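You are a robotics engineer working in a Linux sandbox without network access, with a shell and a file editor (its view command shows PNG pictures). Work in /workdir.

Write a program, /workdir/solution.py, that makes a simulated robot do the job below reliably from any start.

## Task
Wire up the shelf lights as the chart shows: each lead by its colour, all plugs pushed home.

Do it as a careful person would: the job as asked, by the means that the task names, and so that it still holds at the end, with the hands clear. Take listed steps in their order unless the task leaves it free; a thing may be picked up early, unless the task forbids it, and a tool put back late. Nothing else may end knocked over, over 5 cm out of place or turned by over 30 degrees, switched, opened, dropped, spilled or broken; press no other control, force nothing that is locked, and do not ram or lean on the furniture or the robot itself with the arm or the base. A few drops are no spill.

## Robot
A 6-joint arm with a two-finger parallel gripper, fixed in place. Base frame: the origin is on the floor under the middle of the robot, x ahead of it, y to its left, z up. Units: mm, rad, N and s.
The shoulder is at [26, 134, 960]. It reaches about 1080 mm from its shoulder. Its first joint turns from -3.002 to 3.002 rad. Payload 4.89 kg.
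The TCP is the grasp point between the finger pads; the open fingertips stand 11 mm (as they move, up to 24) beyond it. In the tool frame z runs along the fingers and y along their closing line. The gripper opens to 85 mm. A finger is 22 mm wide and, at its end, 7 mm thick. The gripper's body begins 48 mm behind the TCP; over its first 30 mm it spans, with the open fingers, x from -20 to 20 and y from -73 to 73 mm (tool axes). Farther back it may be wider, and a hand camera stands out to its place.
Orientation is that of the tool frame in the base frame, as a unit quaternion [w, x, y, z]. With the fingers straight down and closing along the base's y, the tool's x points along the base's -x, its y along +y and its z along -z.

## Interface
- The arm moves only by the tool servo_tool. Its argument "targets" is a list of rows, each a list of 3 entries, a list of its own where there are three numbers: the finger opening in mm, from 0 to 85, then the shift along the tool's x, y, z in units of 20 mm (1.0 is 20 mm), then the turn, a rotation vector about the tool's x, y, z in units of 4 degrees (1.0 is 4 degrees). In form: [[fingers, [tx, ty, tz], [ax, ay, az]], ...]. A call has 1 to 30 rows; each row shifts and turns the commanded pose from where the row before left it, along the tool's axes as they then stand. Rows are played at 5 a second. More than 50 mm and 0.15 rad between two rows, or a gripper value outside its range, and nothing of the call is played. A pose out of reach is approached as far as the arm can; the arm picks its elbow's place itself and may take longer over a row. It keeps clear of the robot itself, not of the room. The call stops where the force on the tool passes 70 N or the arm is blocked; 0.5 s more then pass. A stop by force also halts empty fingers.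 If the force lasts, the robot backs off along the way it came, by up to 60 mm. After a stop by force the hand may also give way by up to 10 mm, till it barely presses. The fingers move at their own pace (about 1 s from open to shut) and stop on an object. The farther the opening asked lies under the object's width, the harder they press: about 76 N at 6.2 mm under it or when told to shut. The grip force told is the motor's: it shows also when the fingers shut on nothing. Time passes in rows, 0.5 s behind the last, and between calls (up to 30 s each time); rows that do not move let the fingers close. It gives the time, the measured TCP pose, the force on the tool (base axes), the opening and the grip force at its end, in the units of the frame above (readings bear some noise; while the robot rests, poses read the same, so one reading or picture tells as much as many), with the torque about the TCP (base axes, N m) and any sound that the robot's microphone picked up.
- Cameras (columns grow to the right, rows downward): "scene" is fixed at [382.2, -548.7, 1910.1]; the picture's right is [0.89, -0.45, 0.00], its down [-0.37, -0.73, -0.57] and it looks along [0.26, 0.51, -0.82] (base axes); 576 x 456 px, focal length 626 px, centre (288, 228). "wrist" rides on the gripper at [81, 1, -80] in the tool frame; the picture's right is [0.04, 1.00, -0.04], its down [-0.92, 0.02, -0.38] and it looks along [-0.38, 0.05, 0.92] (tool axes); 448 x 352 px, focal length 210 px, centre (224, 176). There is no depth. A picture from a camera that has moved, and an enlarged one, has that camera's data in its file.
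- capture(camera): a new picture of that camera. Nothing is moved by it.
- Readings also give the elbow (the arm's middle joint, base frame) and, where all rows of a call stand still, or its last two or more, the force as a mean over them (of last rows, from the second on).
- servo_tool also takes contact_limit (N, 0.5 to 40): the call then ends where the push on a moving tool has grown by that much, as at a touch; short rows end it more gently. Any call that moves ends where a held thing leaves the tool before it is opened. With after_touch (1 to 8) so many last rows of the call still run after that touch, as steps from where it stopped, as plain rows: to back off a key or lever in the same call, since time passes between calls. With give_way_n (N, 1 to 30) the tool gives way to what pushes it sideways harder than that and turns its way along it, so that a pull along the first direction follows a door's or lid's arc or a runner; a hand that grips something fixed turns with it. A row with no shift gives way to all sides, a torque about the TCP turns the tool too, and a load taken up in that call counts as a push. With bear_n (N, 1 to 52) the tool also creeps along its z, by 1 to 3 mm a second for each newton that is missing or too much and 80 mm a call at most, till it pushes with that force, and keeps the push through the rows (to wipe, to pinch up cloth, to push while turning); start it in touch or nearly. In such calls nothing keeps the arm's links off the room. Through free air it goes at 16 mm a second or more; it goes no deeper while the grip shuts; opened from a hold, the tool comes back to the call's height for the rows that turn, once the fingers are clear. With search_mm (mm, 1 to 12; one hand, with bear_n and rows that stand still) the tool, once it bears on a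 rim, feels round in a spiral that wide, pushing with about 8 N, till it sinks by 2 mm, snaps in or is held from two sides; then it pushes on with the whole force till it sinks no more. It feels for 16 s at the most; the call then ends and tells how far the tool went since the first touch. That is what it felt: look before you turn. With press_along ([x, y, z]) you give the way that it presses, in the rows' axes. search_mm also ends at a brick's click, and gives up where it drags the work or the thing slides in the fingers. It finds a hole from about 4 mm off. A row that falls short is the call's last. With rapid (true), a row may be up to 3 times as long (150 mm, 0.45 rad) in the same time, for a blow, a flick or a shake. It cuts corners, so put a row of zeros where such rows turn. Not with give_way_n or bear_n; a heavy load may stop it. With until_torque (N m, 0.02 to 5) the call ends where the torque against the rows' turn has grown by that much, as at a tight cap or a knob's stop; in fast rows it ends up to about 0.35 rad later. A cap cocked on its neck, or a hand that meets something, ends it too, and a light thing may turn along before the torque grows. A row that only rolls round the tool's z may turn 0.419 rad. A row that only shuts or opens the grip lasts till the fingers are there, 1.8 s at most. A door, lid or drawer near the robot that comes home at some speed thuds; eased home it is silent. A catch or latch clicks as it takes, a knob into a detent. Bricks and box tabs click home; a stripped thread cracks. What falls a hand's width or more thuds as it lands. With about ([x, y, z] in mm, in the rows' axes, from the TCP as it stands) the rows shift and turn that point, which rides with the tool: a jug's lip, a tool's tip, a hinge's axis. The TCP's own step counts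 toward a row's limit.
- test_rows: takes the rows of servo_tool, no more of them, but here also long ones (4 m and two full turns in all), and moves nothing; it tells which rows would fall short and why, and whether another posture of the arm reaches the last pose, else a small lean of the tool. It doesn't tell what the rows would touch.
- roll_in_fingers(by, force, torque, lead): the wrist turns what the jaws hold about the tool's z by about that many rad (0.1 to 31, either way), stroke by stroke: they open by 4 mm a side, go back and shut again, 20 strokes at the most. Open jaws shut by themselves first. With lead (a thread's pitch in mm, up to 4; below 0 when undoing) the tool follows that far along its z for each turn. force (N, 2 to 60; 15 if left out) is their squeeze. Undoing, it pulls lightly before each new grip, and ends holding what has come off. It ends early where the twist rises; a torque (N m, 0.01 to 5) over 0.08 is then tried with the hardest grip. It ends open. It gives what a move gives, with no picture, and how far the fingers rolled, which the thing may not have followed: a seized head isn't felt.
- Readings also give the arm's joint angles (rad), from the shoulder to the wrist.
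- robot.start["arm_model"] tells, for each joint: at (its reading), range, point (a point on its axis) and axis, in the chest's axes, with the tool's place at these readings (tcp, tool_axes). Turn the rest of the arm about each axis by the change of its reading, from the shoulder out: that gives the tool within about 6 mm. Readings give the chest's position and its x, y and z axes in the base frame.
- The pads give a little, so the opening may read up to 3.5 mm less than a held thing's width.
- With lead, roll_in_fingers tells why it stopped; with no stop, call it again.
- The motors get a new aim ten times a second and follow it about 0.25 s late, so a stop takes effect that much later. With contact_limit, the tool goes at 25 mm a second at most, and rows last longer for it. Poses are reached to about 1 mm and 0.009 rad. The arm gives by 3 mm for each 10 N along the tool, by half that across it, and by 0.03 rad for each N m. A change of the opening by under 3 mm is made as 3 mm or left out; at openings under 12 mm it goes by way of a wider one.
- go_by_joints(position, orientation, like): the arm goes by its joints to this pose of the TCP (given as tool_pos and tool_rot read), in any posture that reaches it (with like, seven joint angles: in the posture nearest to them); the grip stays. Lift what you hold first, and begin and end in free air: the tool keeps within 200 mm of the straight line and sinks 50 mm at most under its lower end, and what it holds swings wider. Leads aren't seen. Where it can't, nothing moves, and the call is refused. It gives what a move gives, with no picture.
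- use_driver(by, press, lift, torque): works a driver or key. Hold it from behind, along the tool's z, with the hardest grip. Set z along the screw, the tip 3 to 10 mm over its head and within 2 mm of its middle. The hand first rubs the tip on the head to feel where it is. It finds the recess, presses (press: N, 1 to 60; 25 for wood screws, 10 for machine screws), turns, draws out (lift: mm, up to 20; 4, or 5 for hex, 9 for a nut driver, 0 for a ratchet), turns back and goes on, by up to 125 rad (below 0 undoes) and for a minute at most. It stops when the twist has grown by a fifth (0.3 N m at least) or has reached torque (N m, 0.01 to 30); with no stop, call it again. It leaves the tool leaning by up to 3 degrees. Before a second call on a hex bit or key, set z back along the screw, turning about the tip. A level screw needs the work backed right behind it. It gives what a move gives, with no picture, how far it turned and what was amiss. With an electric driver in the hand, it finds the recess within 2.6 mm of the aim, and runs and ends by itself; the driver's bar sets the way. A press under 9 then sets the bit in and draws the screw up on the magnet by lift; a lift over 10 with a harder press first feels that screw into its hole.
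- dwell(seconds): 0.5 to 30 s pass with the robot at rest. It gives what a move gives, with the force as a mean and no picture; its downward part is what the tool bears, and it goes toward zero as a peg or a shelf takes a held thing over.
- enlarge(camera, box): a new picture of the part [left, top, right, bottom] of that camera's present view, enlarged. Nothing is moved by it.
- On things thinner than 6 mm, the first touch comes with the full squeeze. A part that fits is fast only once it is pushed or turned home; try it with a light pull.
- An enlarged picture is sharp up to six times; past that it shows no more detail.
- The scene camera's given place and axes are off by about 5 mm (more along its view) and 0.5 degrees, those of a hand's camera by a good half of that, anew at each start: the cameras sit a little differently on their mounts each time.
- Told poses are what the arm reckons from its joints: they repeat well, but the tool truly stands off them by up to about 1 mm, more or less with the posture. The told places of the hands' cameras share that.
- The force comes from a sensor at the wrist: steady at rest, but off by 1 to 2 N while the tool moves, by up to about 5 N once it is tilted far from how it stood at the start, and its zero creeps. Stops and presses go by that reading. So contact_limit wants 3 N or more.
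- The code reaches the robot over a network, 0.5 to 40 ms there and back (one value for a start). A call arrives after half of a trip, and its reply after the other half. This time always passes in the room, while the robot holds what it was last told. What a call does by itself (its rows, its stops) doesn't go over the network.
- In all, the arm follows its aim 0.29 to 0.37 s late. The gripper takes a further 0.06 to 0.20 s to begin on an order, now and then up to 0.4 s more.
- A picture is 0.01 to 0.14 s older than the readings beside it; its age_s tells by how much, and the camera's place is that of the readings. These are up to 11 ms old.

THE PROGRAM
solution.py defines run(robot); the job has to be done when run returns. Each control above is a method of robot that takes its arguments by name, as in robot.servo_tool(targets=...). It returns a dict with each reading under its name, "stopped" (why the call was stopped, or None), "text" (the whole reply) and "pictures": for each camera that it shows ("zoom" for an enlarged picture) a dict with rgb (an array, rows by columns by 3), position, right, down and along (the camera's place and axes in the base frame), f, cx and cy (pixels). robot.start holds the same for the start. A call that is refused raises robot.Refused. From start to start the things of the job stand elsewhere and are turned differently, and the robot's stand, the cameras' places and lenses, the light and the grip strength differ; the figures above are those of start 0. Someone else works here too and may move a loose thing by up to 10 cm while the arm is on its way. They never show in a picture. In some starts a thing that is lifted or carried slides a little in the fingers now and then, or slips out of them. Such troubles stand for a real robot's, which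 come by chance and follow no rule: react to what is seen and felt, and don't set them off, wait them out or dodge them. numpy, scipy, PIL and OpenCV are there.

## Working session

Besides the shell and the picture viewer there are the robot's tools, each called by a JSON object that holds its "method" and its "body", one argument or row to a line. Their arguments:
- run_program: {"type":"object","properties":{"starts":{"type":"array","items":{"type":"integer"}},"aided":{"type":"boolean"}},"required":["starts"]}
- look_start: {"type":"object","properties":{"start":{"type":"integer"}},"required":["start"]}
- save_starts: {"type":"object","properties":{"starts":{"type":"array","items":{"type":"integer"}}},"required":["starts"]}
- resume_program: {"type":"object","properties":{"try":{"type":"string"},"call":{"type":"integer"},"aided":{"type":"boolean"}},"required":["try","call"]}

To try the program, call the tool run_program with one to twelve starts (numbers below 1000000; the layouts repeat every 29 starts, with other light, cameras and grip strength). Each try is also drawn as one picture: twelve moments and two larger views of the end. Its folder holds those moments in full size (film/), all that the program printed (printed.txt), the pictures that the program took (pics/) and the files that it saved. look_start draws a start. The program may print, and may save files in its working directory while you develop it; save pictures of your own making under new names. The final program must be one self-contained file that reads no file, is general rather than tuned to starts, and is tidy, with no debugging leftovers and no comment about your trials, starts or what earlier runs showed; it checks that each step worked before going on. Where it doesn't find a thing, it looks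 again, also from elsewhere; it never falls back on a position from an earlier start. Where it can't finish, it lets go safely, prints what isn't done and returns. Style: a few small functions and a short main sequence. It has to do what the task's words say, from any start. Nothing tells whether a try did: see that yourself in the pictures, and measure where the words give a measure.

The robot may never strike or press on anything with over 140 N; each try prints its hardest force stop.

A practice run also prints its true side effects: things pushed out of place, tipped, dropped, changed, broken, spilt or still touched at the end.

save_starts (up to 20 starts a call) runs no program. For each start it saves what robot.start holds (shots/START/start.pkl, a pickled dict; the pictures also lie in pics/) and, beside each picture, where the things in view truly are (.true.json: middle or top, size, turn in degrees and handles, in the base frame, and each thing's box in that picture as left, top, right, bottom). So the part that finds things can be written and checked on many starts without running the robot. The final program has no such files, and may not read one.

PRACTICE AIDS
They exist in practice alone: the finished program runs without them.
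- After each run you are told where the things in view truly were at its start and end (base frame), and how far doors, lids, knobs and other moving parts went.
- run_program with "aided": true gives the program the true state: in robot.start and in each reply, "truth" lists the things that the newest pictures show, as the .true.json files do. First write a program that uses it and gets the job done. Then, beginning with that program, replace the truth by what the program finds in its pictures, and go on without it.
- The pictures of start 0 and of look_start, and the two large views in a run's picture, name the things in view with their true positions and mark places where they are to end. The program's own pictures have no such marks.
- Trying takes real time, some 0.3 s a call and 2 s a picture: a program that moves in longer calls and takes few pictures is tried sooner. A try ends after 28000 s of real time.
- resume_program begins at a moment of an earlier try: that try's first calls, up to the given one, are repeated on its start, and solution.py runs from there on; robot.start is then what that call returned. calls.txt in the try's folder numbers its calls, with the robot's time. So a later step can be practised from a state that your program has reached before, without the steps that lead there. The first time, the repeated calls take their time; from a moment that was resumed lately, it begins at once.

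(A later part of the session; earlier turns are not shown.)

```bash
cd /workdir && cat src/d_*.py
```

```text
class Bench:
    """What is known of the job: the sockets, which hold a plug, which snapped, and the grips tried."""

    def __init__(self, arm, camera, sockets):
        self.arm, self.camera = arm, camera
        self.plugged, self.snapped, self.gaps, self.tried = set(), set(), {}, []
        self.misses = 0  # rounds in a row that gave no grip
        self.stalls = 0  # rounds in a row that put no plug in
        left = sockets[0] - sockets[-1]
        arm.set_frame(np.array([*sockets[-1, :2], sockets[:, 2].mean() - SOCKET_HEIGHT]), np.arctan2(-left[0], left[1]))
        self.sockets = (sockets - arm.origin) @ arm.frame
        self.edge = self.find_edge()

    def look_down(self, target, distance, times, yaws=(0,), pitch=-0.15):
        self.camera.aim(target, distance, *((yaw, lean, 0) for lean in np.arange(pitch, 0.7, 0.15) for yaw in yaws))
        return self.camera.zoom(self.camera.pixels(target), times)

    def find_edge(self):
        """The x of the table's front edge: the strongest line along the rail."""
        view = self.look_down(np.array([-200.0, 250, 0]), 330, 1.3)
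        grid = Map((-290, 80), (-120, 420), 0, 1.0).grid
        picture = np.log(view.sample(grid) + 10.0)
        change = np.linalg.norm(picture[6:] - picture[:-6], axis=2)
        return grid[3 + ndimage.gaussian_filter1d(np.percentile(change, 40, axis=1), 2).argmax(), 0, 0]

    def inside(self, points):
        """How far the points are from going over the table's edge."""
        x, y = points[..., 0], points[..., 1]
        return np.minimum.reduce([x - self.edge, y - TABLE_ENDS[0], TABLE_ENDS[1] - y])

    def paint(self, seen, view):
        behind = seen.grid + (view.pos - seen.grid) * (BOX_HEIGHT - seen.grid[..., 2:]) / view.pos[2]
        free = (seen.x > self.edge + 3) & ~by_rail(seen.grid, 1) & ~by_rail(behind, 0)
        seen.add(view, free & self.camera.shows(view, seen.grid))

    def overview(self):
        """A map of the table before the rail; after misses it is taken from other places."""
        seen = Map((self.edge, TABLE_ENDS[0]), (70, TABLE_ENDS[1]), 5, 1.0)
        stations = [-20, 215, 450, 690] if self.misses % 2 == 0 else [-130, 100, 330, 570, 740]
        for y in stations[::1 if self.arm.pos[1] < 330 else -1]:
            self.paint(seen, self.look_down(np.array([-125.0 + 20 * (self.misses % 3), y, 0]), 340, 1.45))
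        return seen

    def close_up(self, pos, *orientation):
        seen = Map(pos - 60, pos + 60, pos[2], 0.5)
        self.paint(seen, self.look_down(pos, 200, 2.4, *orientation))
        return seen

    def open_sockets(self, colour):
        return [index for index in LEADS[colour] if index not in self.plugged]

    def anchors(self, colour):
        return [self.sockets[index] for index in LEADS[colour] if index in self.plugged]

    def unplug(self, index):
        self.plugged.discard(index)
        self.snapped.discard(index)
        self.gaps.pop(index, None)

    def queue(self):
        """The leads still to be plugged in, a half-done one first."""
        return sorted((c for c in LEADS if self.open_sockets(c)), key=lambda c: len(self.open_sockets(c)))

    def accepts(self, grip):
        """Poor grips wait for more misses."""
        return grip is not None and grip.cost < 3 + 3 * self.misses

    def stuck(self):
        """Whether it is time to give up on the loose end of a half-done lead as it lies."""
        return self.anchors(self.queue()[0]) and (self.stalls > 6 or self.misses == 3)

    def earlier(self, colour):
        """The leads that are plugged in before this one."""
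        return set(LEADS) - set(self.queue()[self.queue().index(colour):])


# Planning grips and routes

OPENING = 20.0
FEEL_DEPTH = 4.0
CARRY_HEIGHT = 50.0
PITCHES = (0, 0.12, 0.24, 0.36, 0.48)
FINGERTIPS = patch((-11, 11), (OPENING / 2, OPENING / 2 + 7), 1.75) + 24 * UP
# Points on the underside of the hand in the tool frame: fingertips, fingers, knuckles and camera.
HAND = np.concatenate([FINGERTIPS, patch((-11, 11), (23, 23), 2) + 14 * UP, patch((-20, 20), (0, 24), 8) - 14 * UP,
                       patch((-14, 14), (40, 40), 7) - 20 * UP, patch((-14, 14), (44, 44), 7) - 27 * UP,
                       patch((62, 110), (0, 24), 8) - 64 * UP])


@dataclass
class Grip:
    """A way to take a lead: at its plug, or at its cable so far behind the plug.
    The leading end is the one that draws its lead behind it on the way to the socket."""
    colour: str
    spot: Spot
    behind: float
    pos: np.ndarray
    angles: tuple
    firm: bool
    cost: float
    leading: bool = True
    pin_covered: bool = False


def obstacle_heights(bench, seen, colour):
    """How high the other leads stand over the map. After misses the hand may brush a finished loop aside."""
    heights = np.zeros(seen.x.shape)
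    for other in set(LEADS) - {colour}:
        layer = seen.layers[other]
        if other == "black":  # what is thinner than a cable is a shadow
            layer = cv2.morphologyEx(layer, cv2.MORPH_OPEN, disc(3 / seen.cell))
        thick = ndimage.maximum_filter(cv2.GaussianBlur(layer, (0, 0), 4 / seen.cell), int(13 / seen.cell)) > 0.8
        yields = bench.misses > 1 and not bench.open_sockets(other)
        height = 0 if yields else np.where(thick, 2 * PLUG_RADIUS, CABLE)
        for anchor in bench.anchors(other):
            height = np.maximum(height, np.interp(apart(seen.grid, anchor), (30, 35) if yields else (50, 130), (42, 0)))
        heights = np.maximum(heights, height * (layer > 0.6))
    return heights


def loop_heights(bench, seen, colours):
    """How high these leads will stand over the map once plugged in. A narrow loop shuts in what it surrounds."""
    loops = np.zeros(seen.x.shape, np.uint8)
    for colour in colours:
        first, second = bench.sockets[list(LEADS[colour])] - seen.grid[0, 0]
        middle, width = ((first[1] + second[1]) / 2, first[0]), abs(first[1] - second[1])
        for thickness in (14, cv2.FILLED) if width < 120 else (14,):
            cv2.ellipse(loops, (middle, (width, 2 * LOOP_DEPTH), 0), 1, thickness)
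    return loops * np.interp(-seen.x, (50, 115), (42, CABLE))


def free_room(bench, seen, colour):
    """The distance from each point of the map to another lead, the rail or the table's edge."""
    others = np.maximum.reduce([layer for other, layer in seen.layers.items() if other != colour])
    taken = ndimage.binary_opening(others > 0.6) | by_rail(seen.grid, 35) | (seen.x < bench.edge + 20)
    return ndimage.distance_transform_edt(~taken & np.isfinite(seen.range)) * seen.cell


def grip_position(spot, angles):
    """The TCP's place with the fingertips on the table round the spot, clear of a plug's front."""
    axes, ahead = tool_axes(angles), heading(angles[0])
    tips = FINGERTIPS @ axes.T
    pos = spot.pos + ahead * (BODY_HALF - 3.5 - (tips @ ahead).max())
    upward = np.cross(ahead, axes[:, 1])
    return pos + upward * (-tips[:, 2].min() - pos[2]) / upward[2]


def held_plug(pitch):
    """Where the middle of a plug gripped at this pitch lies in the tool frame."""
    return (PLUG_RADIUS * UP - grip_position(Spot(PLUG_RADIUS * UP, 0), (0, pitch, 0))) @ tool_axes((0, pitch, 0))


def socket_angles(bench, index, *pitches):
    """The first orientation in which a plug held at one of these pitches reaches the socket, or None."""
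    goal, choices = bench.sockets[index] - [8, 0, 0], product([0], pitches, (0, 0.12, 0.24, 0.36))
    return next((angles for angles in choices
                 if bench.arm.reaches(goal - tool_axes(angles) @ held_plug(angles[1]), angles)), None)


def plan_grip(bench, seen, heights, colour, spot, behind=0.0):
    """The best way to take the lead at this spot, or None. Only a firm grip will do for plugging in."""
    crossed, shared = (np.mean(seen.read(heights, spot.pos + turned(patch((-14, 12), (0, width)), spot.yaw)) > 2)
                       for width in (3, OPENING / 2 + 2))
    if crossed > 0.07 or spot.score < 0.6 or spot.pos[0] < bench.edge + 8 or 0 < behind < 40:
        return None
    grips, rolls = [], [0] if behind else [0, 0.08, -0.08, 0.16, -0.16, 0.24, -0.24]
    for flip, pitch, roll in product((0, np.pi), PITCHES[:4] if behind else PITCHES, rolls):
        angles = (spot.yaw + flip, pitch, roll)
        pos = grip_position(spot, angles)
        hand = pos + HAND @ tool_axes(angles).T
        tall = np.where(hand[:, 0] > 70, 300, BOX_HEIGHT + CABLE) * by_rail(hand, 2)
        rest = (np.maximum(seen.read(heights, hand), tall) - hand[:, 2]).max()
        if rest + 17 * abs(roll) > (0.5 if behind else CABLE + 0.2) or not bench.arm.reaches(pos + 25 * UP, angles):
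            continue
        firm = not (behind or flip or abs(roll) > 0.1) and \
            socket_angles(bench, bench.open_sockets(colour)[0], pitch) is not None
        cost = (not firm) + 0.7 * (rest > 0.5) + (2 if behind else 0.5) * pitch + 2 * abs(roll)
        if behind:
            cost += 6 * (shared > 0.05) + 0.3 * max(0, -bench.arm.posture(pos, angles)[2])
        elif shared > 0.11:
            pos = pos + (CABLE + FEEL_DEPTH) * UP  # stay above the cable that lies beside the plug
        grips.append(Grip(colour, spot, behind, pos, angles, firm, cost))
    return min(grips, key=lambda grip: grip.cost, default=None)


def hidden_end(bench, seen, colour, known):
    """Like a loose end, for one whose plug is not made out: it begins farthest from the known end."""
    labels, _ = ndimage.label((seen.layers[colour] > 0.5) & ~by_rail(seen.grid, 30))
    points = seen.grid[(labels > 0) & (np.bincount(labels.flat)[labels] > 120)]
    points = points[np.all([apart(points, end) < LENGTHS[colour] for end in known], axis=0)].reshape(-1, 3)
    if not len(points):
        return []
    origin = known[0] if known else points.mean(axis=0)
    far = points[apart(points, origin).argmax()]
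    tip, back = (points[apart(points, far) < reach].mean(axis=0) for reach in (6, 25))
    last = trace_cable(seen, colour, Spot(tip, yaw_of(back - tip)))[:12][-1]
    cable = trace_cable(seen, colour, last.reversed())
    missing = LENGTHS[colour] - max(apart(last.pos, origin), 6 * len(cable))
    unseen = np.clip(missing, 30, 340) if bench.inside(last.pos) < 15 else 10
    return [(spot, unseen + 6 * i) for i, spot in enumerate(cable[:30])]


def loose_ends(bench, seen, colour):
    """For each loose end, a hanging or else the leading one first: its spots and how far they lie behind the plug."""
    anchors, ends = bench.anchors(colour), []
    plugs = [plug for plug in find_plugs(seen, colour)
             if all(45 < apart(plug.pos, anchor) < LENGTHS[colour] + 20 for anchor in anchors)][:2 - len(anchors)]
    for plug in plugs:
        cable = trace_cable(seen, colour, Spot(plug.pos - 24 * heading(plug.yaw), plug.yaw))
        ends.append([(plug, 0.0)] + [(spot, 24.0 + 6 * i) for i, spot in enumerate(cable[:36])])
    if len(plugs) + len(anchors) < 2:
        ends.append(hidden_end(bench, seen, colour, anchors + [plug.pos for plug in plugs]))
    first, second = bench.sockets[list(LEADS[colour]), 1]

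    def order(end):
        spot, behind = end[0]
        hangs = behind and bench.inside(spot.pos) <= 15
        return not hangs, spot.pos[1] * (second - first)

    return sorted(filter(None, ends), key=order)


def study(bench):
    """An overview, with a closer look at each end of the next lead that it leaves in doubt."""
    seen = bench.overview()
    for (spot, behind), *_ in loose_ends(bench, seen, bench.queue()[0]):
        if behind or spot.score < 0.72:
            print('   closer', spot.pos.round(), round(spot.score, 2), round(behind)) #DEV
            bench.paint(seen, bench.look_down(spot.pos, 200, 2.4))
    return seen


def lead_grips(bench, seen, colour, ends):
    """All ways to take this lead now. Its trailing plug is a last resort if it lies beyond a plugged lead."""
    heights = obstacle_heights(bench, seen, colour)
    goal, taken = bench.sockets[bench.open_sockets(colour)[0], 1], bench.sockets[list(bench.plugged), 1]
    for end in ends:
        for grip in filter(None, (plan_grip(bench, seen, heights, colour, *place) for place in end)):
            if end is not ends[0]:
                beyond = np.any((taken - goal) * (taken - grip.spot.pos[1]) < 0)
                grip = replace(grip, leading=False, cost=grip.cost + 2.2 + 2 * beyond)
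            grip.cost += 0.005 * (grip.behind - end[0][1])
            grip.cost += 1.5 * any(grip.behind and apart(grip.pos, anchor) < 130 for anchor in bench.anchors(colour))
            grip.cost += sum(1.2 for old in bench.tried if (old.colour, old.firm) == (colour, grip.firm)
                             and np.linalg.norm(old.spot.pos - grip.spot.pos) < 20)
            yield grip


def runs_under(bench, seen, grip):
    """Whether the gripped lead has to pass a plug between its own two sockets and is not seen well before it."""
    first, second = bench.sockets[list(LEADS[grip.colour]), 1]
    clear = seen.y[(seen.layers[grip.colour] > 0.6) & (seen.x < -110)]
    return any((y - first) * (y - second) < 0 and (y - grip.spot.pos[1]) * (y - second) < 0
               and not np.any(np.abs(clear - y) < 5) for y in bench.sockets[list(bench.plugged), 1])


def drag_route(bench, seen, grip):
    """Places and yaws for a lead's first plug that leave its second one in free room, not beyond a plugged lead.
    A lead that runs under a finished loop is first drawn out and lifted clear."""
    first, second = bench.sockets[list(LEADS[grip.colour]), 1]
    way, length = np.sign(first - second), LENGTHS[grip.colour]
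    slack = length - 48 - np.hypot(seen.x, seen.y - first)
    turning = first + way * (15 + 3 * np.maximum(slack, 0))
    score = np.minimum(free_room(bench, seen, grip.colour), 38) - np.maximum(0.15 * slack, -slack)
    for y in bench.sockets[list(bench.plugged), 1]:
        score -= 30 * (way * (second - y) > 0) * (way * (seen.y - y) < 35)
    score[(way * (seen.y - first) > 0) | (turning > bench.sockets[0, 1] + 20) | (turning < -110)] = -np.inf
    best = np.unravel_index(score.argmax(), score.shape)
    lane, end = np.clip(seen.x[best] + 25, bench.edge + 85, -65), turning[best]
    start = grip.spot.pos[1] + way * min(80, 0.4 * way * (end - grip.spot.pos[1]))
    print('   tail aim', seen.grid[best], score[best].round(), 'end', end) #DEV
    stops = [(start, length / 3), (end - way * 30, length / 3), (end, CARRY_HEIGHT)]
    if grip.leading and not runs_under(bench, seen, grip):
        stops = [(y, z) for y, z in stops if way * (y - grip.spot.pos[1]) > 20]
    else:
        print('   HOIST') #DEV
        stops[:1] = [(end + way * 40, length)] * grip.leading + [(end - way * 0.8 * length, length)]
    return [(np.array([lane, y, z]), way * 1.45) for y, z in stops]


def socket_route(bench, seen, grip, index):
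    """Poses that bring the held plug before its socket. A trailing plug first lifts its whole lead clear."""
    socket, pitch = bench.sockets[index], grip.angles[1]
    angles = socket_angles(bench, index, pitch)
    height = CARRY_HEIGHT if grip.leading else LENGTHS[grip.colour]
    route = [(np.array([min(grip.spot.pos[0], -60), grip.spot.pos[1], height]), grip.angles)]
    if not bench.anchors(grip.colour):
        route += [(place, (yaw, pitch, 0)) for place, yaw in drag_route(bench, seen, grip)]
    return route + [(np.array([-70, socket[1], CARRY_HEIGHT]), angles), (socket - [34, 0, 0], angles)]


def towed(end, start, places):
    """Where a lead's end goes, as if on a stiff link, when a spot of the lead is moved from start to each place."""
    length = apart(end, start)
    for hand in np.linspace(start, places, 15):
        end = hand + length * unit((end - hand) * [1, 1, 0])
    return end


def safe_places(bench, seen, grip):
    """Where the gripped spot can go without pulling on a plugged end or pushing a loose one off the table."""
    start, rest = grip.spot.pos, max(LENGTHS[grip.colour] - grip.behind, 30)
    places = seen.grid[25:int(-bench.edge) - 55:10, 155:-120:10].reshape(-1, 3)
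    safe = apart(places, start) < 320
    if (seen.layers[grip.colour][seen.x < bench.edge + 12] > 0.6).sum() > 12:
        safe &= places[:, 0] > min(start[0] - 5, -70)
    if bench.anchors(grip.colour):
        return places[safe & (apart(places, bench.anchors(grip.colour)[0]) < rest - 25)]
    rear, carried = far_end(seen, grip.colour, grip.spot, rest), ramp(rest, 300, 100)
    after = (1 - carried) * towed(rear, start, places) + carried * (rear + places - start)
    return places[safe & (bench.inside(after) > min(35, bench.inside(rear)))]


def layings(bench, seen, grip, end, hoist):
    """Safe places, each with a turn of the hand and how the plug at this end will lie then."""
    spot, places = grip.spot, safe_places(bench, seen, grip)
    if not grip.behind:
        return [(place, turn, Spot(place, spot.yaw + turn)) for place, turn in product(places, np.linspace(-1, 1, 5))]
    if hoist:
        return [(place, wrap(yaw - spot.yaw), Spot(place + grip.behind * heading(yaw), yaw))
                for place in places if abs(place[0] - 0.7 * bench.edge) < 15 for yaw in (-np.pi / 2, np.pi / 2)]
    if bench.inside(end) < 0:  # a long overhang comes up a part at a time
        end = spot.pos + (end - spot.pos) * min(1, 110 / apart(end, spot.pos))
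    pulling = places[(places - spot.pos) @ unit(end - spot.pos) < -25]
    return [(place, wrap(yaw_of(plug - place) - yaw_of(end - spot.pos)), Spot(plug, yaw_of(plug - place)))
            for place, plug in zip(pulling, towed(end, spot.pos, pulling))]


def best_first(bench, seen, grip, loops, options):
    """The layings sorted by how free the plug will lie and stay, and by how little they disturb."""
    anchors = bench.anchors(grip.colour)
    finished = sum((seen.layers[c] for c in LEADS if not bench.open_sockets(c)), np.zeros(seen.x.shape))
    room = np.minimum(free_room(bench, seen, grip.colour), ndimage.distance_transform_edt(loops == 0) + 5)
    before = np.array([old.spot.pos for old in bench.tried + [grip] if old.colour == grip.colour])

    def cost(option):
        place, turn, plug = option
        snags = seen.read(finished, np.linspace(grip.spot.pos, place, 100)).max() > 0.6
        off_lane = 0 if grip.leading else abs(place[0] - 0.6 * bench.edge)
        here, ahead = seen.read(room, np.array([plug.pos, plug.pos + 35 * len(anchors) * heading(plug.yaw)]))
        overhang = max(0, 30 - bench.inside(place - 90 * heading(grip.spot.yaw + turn)))
        spring = sum(max(0, 0.76 * LENGTHS[grip.colour] - apart(plug.pos, anchor)) for anchor in anchors)
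        return 0.06 * apart(grip.spot.pos, place) + 20 * snags + 4 * abs(turn) + 0.3 * (off_lane + overhang + spring) \
            + 3 * np.sum(apart(before, plug.pos) < 35) - min(32, here, ahead + 12)

    return sorted((option for option in options if abs(option[1]) < 1.8), key=cost)


def aside_route(bench, seen, grip):
    """Poses that bring the gripped spot to where its plug can be taken firmly, or None.
    An end that hangs over the table's edge is lifted first; if its lead is loose, it is hoisted clear and laid out."""
    arm, loops = bench.arm, loop_heights(bench, seen, bench.earlier(grip.colour))
    end = far_end(seen, grip.colour, grip.spot.reversed(), grip.behind)
    hangs, low = bool(bench.inside(end) < 0), 16 if grip.behind else 30
    hoist = hangs and not bench.anchors(grip.colour)
    high = max(60, grip.behind + 30) if hoist else 60 if hangs else low
    options = best_first(bench, seen, grip, loops, layings(bench, seen, grip, end, hoist))
    for heights, (place, turn, plug) in product((loops, 0 * loops), options):
        angles = (grip.angles[0] + turn, grip.angles[1], 0)
        stops = np.array([(-70, plug.pos[1], high)] * hoist + [(*place[:2], low)])
        winds = abs(arm.unwound(place, angles)[0] - arm.unwound(grip.pos, grip.angles)[0]) > np.pi
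        if not winds and bench.inside(plug.pos) > 20 and all(arm.reaches(stop + 25 * UP, angles) for stop in stops):
            again = plan_grip(bench, seen, heights, grip.colour, plug)
            if again and again.firm:
                above = grip.spot.pos + 0.2 * hangs * (place - grip.spot.pos)
                return [(np.array([*above[:2], high]), grip.angles)] + [(stop, angles) for stop in stops]
    return None


def gets_covered(bench, seen, colour, plug):
    """Whether the rail or the next lead's loop will keep the fingers from this plug."""
    heights = loop_heights(bench, seen, bench.earlier(bench.queue()[1]))
    return plan_grip(bench, seen, heights, colour, plug) is None


def choose_grip(bench, seen):
    """The next grip: first a plug that would be covered, then the next lead."""
    grips = []
    for rank, colour in enumerate(bench.queue()):
        ends = loose_ends(bench, seen, colour)
        early = rank and sum(old.colour == colour for old in bench.tried) < 4
        urgent = [early and gets_covered(bench, seen, colour, spot) for (spot, _), *_ in ends]
        for grip in lead_grips(bench, seen, colour, ends):
            if urgent[0] and (grip.leading or urgent[1]):
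                grips.append(replace(grip, firm=False, cost=grip.cost - (3 if grip.leading else 4.5)))
            else:
                grips.append(replace(grip, cost=grip.cost + rank + 5 * bool(rank)))
    grips = sorted(filter(bench.accepts, grips), key=lambda grip: grip.cost)
    return next((grip for grip in grips if grip.firm or aside_route(bench, seen, grip)), None)
```

```bash
cd /workdir && cat src/e_*.py
```

```text
# Handling

HARDEST_PUSH = 57.0
MOST_ROUNDS = 100


def tip_height(arm):
    return arm.pos[2] + (FINGERTIPS @ arm.axes[2]).min()


def rise(arm, height, **options):
    """Draw the hand up along its fingers' plane till the fingertips are at this height."""
    upward = np.cross(heading(arm.angles[0]), arm.axes[:, 1])
    return arm.move(arm.pos + upward * max(0, height - tip_height(arm)) / upward[2], step=12, rest=0, **options)


def let_go(arm):
    """Open and lift the hand clear. A loop that hangs on the fingers is slackened till it slides off."""
    if arm.opening != OPENING:
        arm.grip(OPENING)
    for limit in range(6, 22, 2):
        if rise(arm, 130 if limit == 6 else 280, contact_limit=limit):
            break
        arm.move(arm.pos + [np.clip(-55 - arm.pos[0], 0, 20), 0, 0], step=5, contact_limit=6)


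def feel_table(bench, seen):
    """Touch a bare place of the table and count heights from there."""
    arm = bench.arm
    room = np.minimum(free_room(bench, seen, None), 35) - 0.04 * np.abs(seen.y - 250)
    place = seen.grid.reshape(-1, 3)[room.argmax()]
    arm.travel(place + 45 * UP, (0, 0, 0))
    touched = not arm.move(place + 5 * UP, step=2.5, contact_limit=4)
    print('table', tip_height(arm).round(1), 'edge', bench.edge) #DEV
    if touched and abs(tip_height(arm)) < 3:
        bench.sockets -= tip_height(arm) * UP
        arm.origin += tip_height(arm) * UP
        arm.note(arm.reply)
    let_go(arm)


def recheck(bench, grip):
    """Plan the grip anew from close by; None if the lead is no longer there."""
    colour, yaw = grip.colour, grip.spot.yaw
    pos = np.array([*grip.spot.pos[:2], CABLE / 2 if grip.behind else PLUG_RADIUS])
    seen = bench.close_up(pos, (grip.angles[0], 0))
    if grip.behind:
        spot = fit_outline(seen, colour, CABLE_OUTLINE, pos, yaw + np.linspace(-0.3, 0.3, 5), 4)
        spots = [fit_outline(seen, colour, CABLE_OUTLINE, near.pos, [near.yaw], 1)
                 for near in trace_cable(seen, colour, spot)[:6]]
    else:
        spots = [plug for plug in find_plugs(seen, colour) if np.linalg.norm(plug.pos - pos) < 25][:1]
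    show('close', seen, spots) #DEV
    heights = obstacle_heights(bench, seen, colour)
    grips = (plan_grip(bench, seen, heights, colour, spot, grip.behind + 6 * i) for i, spot in enumerate(spots))
    found = next(filter(bench.accepts, grips), None)
    if found is None:
        return None
    by_pin = found.spot.pos + turned(patch((BODY_HALF - 3, BODY_HALF + PIN_LENGTH + 3), (4, 6)), found.spot.yaw)
    covered = any(seen.read(seen.layers[other], by_pin).mean() > 0.05 for other in set(LEADS) - {colour})
    return replace(found, leading=grip.leading, firm=found.firm and grip.firm, pin_covered=covered and not grip.behind)


def holds(arm, grip):
    return arm.reply["gripper_force"] > 4 and (arm.width < 8 if grip.behind else 10.5 < arm.width < 15)


def take(arm, grip):
    """Feel down to the table and shut the fingers. Gives the gripped spot in the tool frame, or None."""
    upward = np.cross(heading(grip.angles[0]), tool_axes(grip.angles)[:, 1])
    arm.move(grip.pos + 70 * upward, grip.angles, rest=0)
    arm.move(grip.pos + 28 * upward, grip.angles, step=5, contact_limit=5)
    arm.move(grip.pos - FEEL_DEPTH * upward, grip.angles, step=2.5, contact_limit=4)
    height = tip_height(arm)
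    print('   touch', height.round(1), 'off', (arm.pos - grip.pos).round(1), end=' ') #DEV
    if height > (2.5 if grip.behind else 7.5):
        return None
    arm.grip(1.5 if grip.behind else 0)
    print('force', arm.reply['gripper_force'], 'width', arm.width) #DEV
    if not holds(arm, grip):
        return None
    grip.firm &= height < 2.2
    held = (np.array([*grip.spot.pos[:2], min(height, 1.5) + arm.width / 2]) - arm.pos) @ arm.axes * [1, 0, 1]
    if grip.pin_covered:  # or the pin would carry the other lead along to the socket
        print('   BACKOFF') #DEV
        arm.move(arm.pos - 20 * heading(grip.spot.yaw) + 2 * UP, step=4, rest=0, contact_limit=6)
    return held


def carry(arm, grip, held, route):
    """Bring the held spot through the poses. Gives what went wrong, if anything."""
    for place, angles in route:
        arrived = arm.move(place - tool_axes(angles) @ held, angles, step=10, rest=0, contact_limit=6)
        if not holds(arm, grip):
            return "slipped out of the fingers"
        if not arrived:
            return "caught on something"
    return None


def put_down(arm):
    """Lower what is held to the table, and let go."""
    if arm.opening < OPENING:
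        arm.move(arm.pos - (tip_height(arm) - 2) * UP, step=5, contact_limit=4)
    let_go(arm)


def move_aside(bench, seen, grip, held):
    """Lay the held lead where its plug can be taken firmly. Gives what went wrong, if anything."""
    route = aside_route(bench, seen, grip)
    if route: print('   aside', route[-1][0], np.round(route[-1][1][0] - grip.angles[0] + grip.spot.yaw, 2), 'hangs' * bool(route[0][0][2] > 50), 'hoist' * (len(route) > 2)) #DEV
    return carry(bench.arm, grip, held, route) if route else "had no free place to go"


def force_step(arm, force):
    """A small shift toward pushing into the socket with this force, and not sideways."""
    return np.clip((arm.force + [force, 0, 0]) / [4, 8, 8], -4, 3)


def gap_to(bench, index, held):
    """How far the held plug still has to go."""
    return bench.sockets[index, 0] - BODY_HALF - (bench.arm.pos + bench.arm.axes @ held)[0]


def push_home(bench, index, held):
    """Push harder step by step till the plug snaps in, then ease off. One that jams is rocked about its pin."""
    arm, socket = bench.arm, bench.sockets[index]
    rocking = [] if index in bench.snapped else 4 * [0.05] + 6 * [-0.05] + 2 * [0.05]
    for tilt in 7 * [0] + rocking:
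        if not arm.heard_snap and (not tilt or gap_to(bench, index, held) > -1.2):
            angles = arm.angles + [0, tilt, 0]
            shift = np.minimum(force_step(arm, HARDEST_PUSH), [gap_to(bench, index, held) + 2, 3, 3])
            arm.move(socket + tool_axes(angles) @ ((arm.pos - socket) @ arm.axes) + shift, angles, step=1.5)
            print('      press', arm.heard_snap, round(gap_to(bench, index, held), 1), arm.force.round(1), arm.width, round(arm.angles[1], 2)) #DEV
    if arm.heard_snap:
        bench.snapped.add(index)
    for _ in range(10):
        if arm.force[0] < -7:
            arm.move(arm.pos + force_step(arm, 0), step=1.5)


def insert(bench, index, held):
    """Put the held plug into the socket before it. False if its pin finds no way in."""
    arm = bench.arm
    arm.heard_snap = False

    def entered():
        deep = gap_to(bench, index, held) < PIN_LENGTH - 3.5
        return deep or arm.heard_snap or "held from two sides" in arm.reply["text"]

    arm.move(arm.pos + [gap_to(bench, index, held) + 4, 0, 0], step=1.2, contact_limit=24)
    print('   push snap', arm.heard_snap, round(gap_to(bench, index, held), 1), arm.force.round(1), arm.width) #DEV
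    if not entered():
        arm.move(arm.pos, bear_n=20, search_mm=5, press_along=list(arm.axes[0]))
        print('   search snap', arm.heard_snap, round(gap_to(bench, index, held), 1), arm.force.round(1), arm.width, arm.reply['stopped']) #DEV
    if not entered():
        return False
    push_home(bench, index, held)
    return True


def plug_in(bench, seen, grip, held):
    """Carry the firmly held plug to its socket and push it home. Gives what went wrong, if anything."""
    arm, index = bench.arm, bench.open_sockets(grip.colour)[0]
    route = socket_route(bench, seen, grip, index)
    socket, angles = bench.sockets[index], route[-1][1]
    lifted = rise(arm, CARRY_HEIGHT - 10, contact_limit=6)
    trouble = carry(arm, grip, held, route) if lifted else "caught on something"
    if trouble:
        return trouble
    arm.move(socket - [32, 0, 0] - tool_axes(angles) @ held, angles, contact_limit=6)
    snap_hand(bench, held, 'before') #DEV
    if not (holds(arm, grip) and insert(bench, index, held)):
        snap_hand(bench, held, 'failed') #DEV
        arm.move(arm.pos - [40, 0, 0], step=3)
        outward = np.sign(socket[1] - bench.sockets[list(LEADS[grip.colour]), 1].mean())
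        yaw = outward * (-1.2 if bench.anchors(grip.colour) else 1.2)
        carry(arm, grip, held, [(socket - [70, 0, 0], (yaw, angles[1], 0))])
        return "found no way into its socket"
    let_go(arm)
    bench.plugged.add(index)
    bench.stalls = 0
    confirm(bench, index)
    return None if index in bench.plugged else "did not stay in its socket"


def stands_out(bench, index):
    """How far the plug in this socket is seen to stand out; None if none of its colour is seen."""
    colour = next(colour for colour in LEADS if index in LEADS[colour])
    middle = bench.sockets[index] - [BODY_HALF, 0, 0]
    seen = bench.close_up(middle, (np.pi / 2,), 0.15)
    plug = fit_outline(seen, colour, SEATED_OUTLINE, middle - [3, 0, 0], [0], 4)
    show('seat', seen, [plug]) #DEV
    print('   seat', index, (plug.pos - middle).round(1), round(plug.yaw, 2), round(plug.score, 2)) #DEV
    return middle[0] - plug.pos[0] if plug.score > 0.55 and abs(plug.pos[1] - middle[1]) < 3 else None


def push_again(bench, index):
    """Take the cable right behind the plug and push on the plug's back; False if no lead is there."""
    arm, angles = bench.arm, socket_angles(bench, index, *PITCHES)
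    axes = tool_axes(angles)
    held = 17 * UP + (11 / np.cos(angles[1]) + BODY_HALF) * axes[0]
    pos = bench.sockets[index] - [BODY_HALF + 8, 0, 0] - axes @ held
    arm.move(pos - 50 * axes[:, 2], angles)
    if arm.move(pos, angles, step=5, contact_limit=5):
        arm.grip(0)
    found, arm.heard_snap = arm.width > 0.6, False
    print('   again', index, arm.width) #DEV
    snap_hand(bench, held, 'again') #DEV
    if found and arm.opening == 0:
        push_home(bench, index, held)
    snap_hand(bench, held, 'again') #DEV
    let_go(arm)
    return found


def confirm(bench, index):
    """A plug that snapped in and is seen not to have moved since is home; any other is pushed again."""
    gap = stands_out(bench, index)
    if index in bench.snapped and gap is not None and gap < bench.gaps.setdefault(index, gap) + 1.5:
        return
    bench.gaps.pop(index, None)
    if not push_again(bench, index):
        bench.unplug(index)


def handle(bench, seen, planned):
    """Take a lead and either plug it in or lay it where that can be done."""
    bench.tried.append(planned)
    grip = recheck(bench, planned)
    print('   recheck', grip and (grip.spot.pos.round(1), np.round(grip.angles, 2), round(grip.spot.score, 2), grip.firm)) #DEV
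    held = take(bench.arm, grip) if grip else None
    if held is not None: snap_hand(bench, held, 'taken') #DEV
    if held is None:
        trouble = "could not be gripped"
    elif grip.firm:
        trouble = plug_in(bench, seen, grip, held)
    else:
        trouble = move_aside(bench, seen, grip, held)
    put_down(bench.arm)
    if trouble:
        print('   FAILED', trouble) #DEV
        print(f"The {planned.colour} lead {trouble}; looking again.")


def replug(bench, seen):
    """Pull the half-done lead out, lift it clear and plug it in again, which lays its loose end out anew.
    False if it did not come out."""
    arm, colour = bench.arm, bench.queue()[0]
    index = next(index for index in LEADS[colour] if index in bench.plugged)
    socket, angles = bench.sockets[index], socket_angles(bench, index, *PITCHES)
    axes, held = tool_axes(angles), held_plug(angles[1])
    pos = socket - [BODY_HALF, 0, 0] - axes @ held
    grip = Grip(colour, Spot(socket - [LOOP_DEPTH, 0, 0], 0), 0, pos, angles, firm=True, cost=0, leading=False)
    print(f"The loose plug of the {colour} lead cannot be taken; laying the lead out anew.")
    bench.stalls = 0
    arm.travel(pos - 50 * axes[:, 2], angles)
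    if arm.move(pos, angles, step=5, contact_limit=5):
        arm.grip(0)
    for _ in range(15):
        if holds(arm, grip) and gap_to(bench, index, held) < PIN_LENGTH + 8:
            arm.move(arm.pos + force_step(arm, -HARDEST_PUSH), step=1.5)
            print('      pull', round(gap_to(bench, index, held), 1), arm.force.round(1), arm.width) #DEV
    out = holds(arm, grip) and gap_to(bench, index, held) > PIN_LENGTH and arm.force[0] < 10
    snap_hand(bench, held, 'pulled') #DEV
    if out:
        bench.unplug(index)
        plug_in(bench, seen, grip, held)
        put_down(arm)
    else:
        let_go(arm)
    return out


def wire_up(bench):
    """Look and handle one lead at a time, till all plugs are confirmed or no grip is left."""
    feel_table(bench, bench.overview())
    for _ in range(MOST_ROUNDS):
        keep(bench, _) #DEV
        seen = study(bench)
        grip = choose_grip(bench, seen)
        show('over', seen, sum((find_plugs(seen, c) for c in LEADS), []), grip) #DEV
        print(_, 't', bench.arm.reply['time'], grip and (grip.colour, grip.spot.pos.round(), round(grip.spot.yaw, 2), round(grip.behind), grip.firm, round(grip.cost, 1))) #DEV
        bench.stalls += 1
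        if bench.stuck() and replug(bench, seen):
            bench.misses = 0
            continue
        if grip:
            handle(bench, seen, grip)
        bench.misses = 0 if grip else bench.misses + 1
        if not bench.queue() or bench.misses == 3:
            for index in sorted(bench.plugged):
                confirm(bench, index)
        if not bench.queue() or bench.misses > 4:
            break


def run(robot):
    arm = Arm(robot)
    camera = Camera(robot, arm)
    measured = (measure_sockets(camera, rough) for rough in find_sockets(robot, camera))
    sockets = next((found for found in measured if found is not None), None)
    if sockets is None:
        print("Not done: the sockets were not found, so no lead is plugged in.")
        return
    arm.grip(OPENING)
    bench = Bench(arm, camera, sockets)
    try:
        wire_up(bench)
    except robot.Refused as refusal:
        print(f"The robot refused a call: {refusal}")
        put_down(arm)
    show('over', bench.overview(), []) #DEV
    arm.travel(np.array([-160.0, 330, 250]), (0, 0, 0))
    missing = ", ".join(colour for colour in LEADS if not bench.snapped.issuperset(LEADS[colour]))
    print(f"Not done: a plug has not snapped home on these leads: {missing}." if missing else "All ten plugs are home.")
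```

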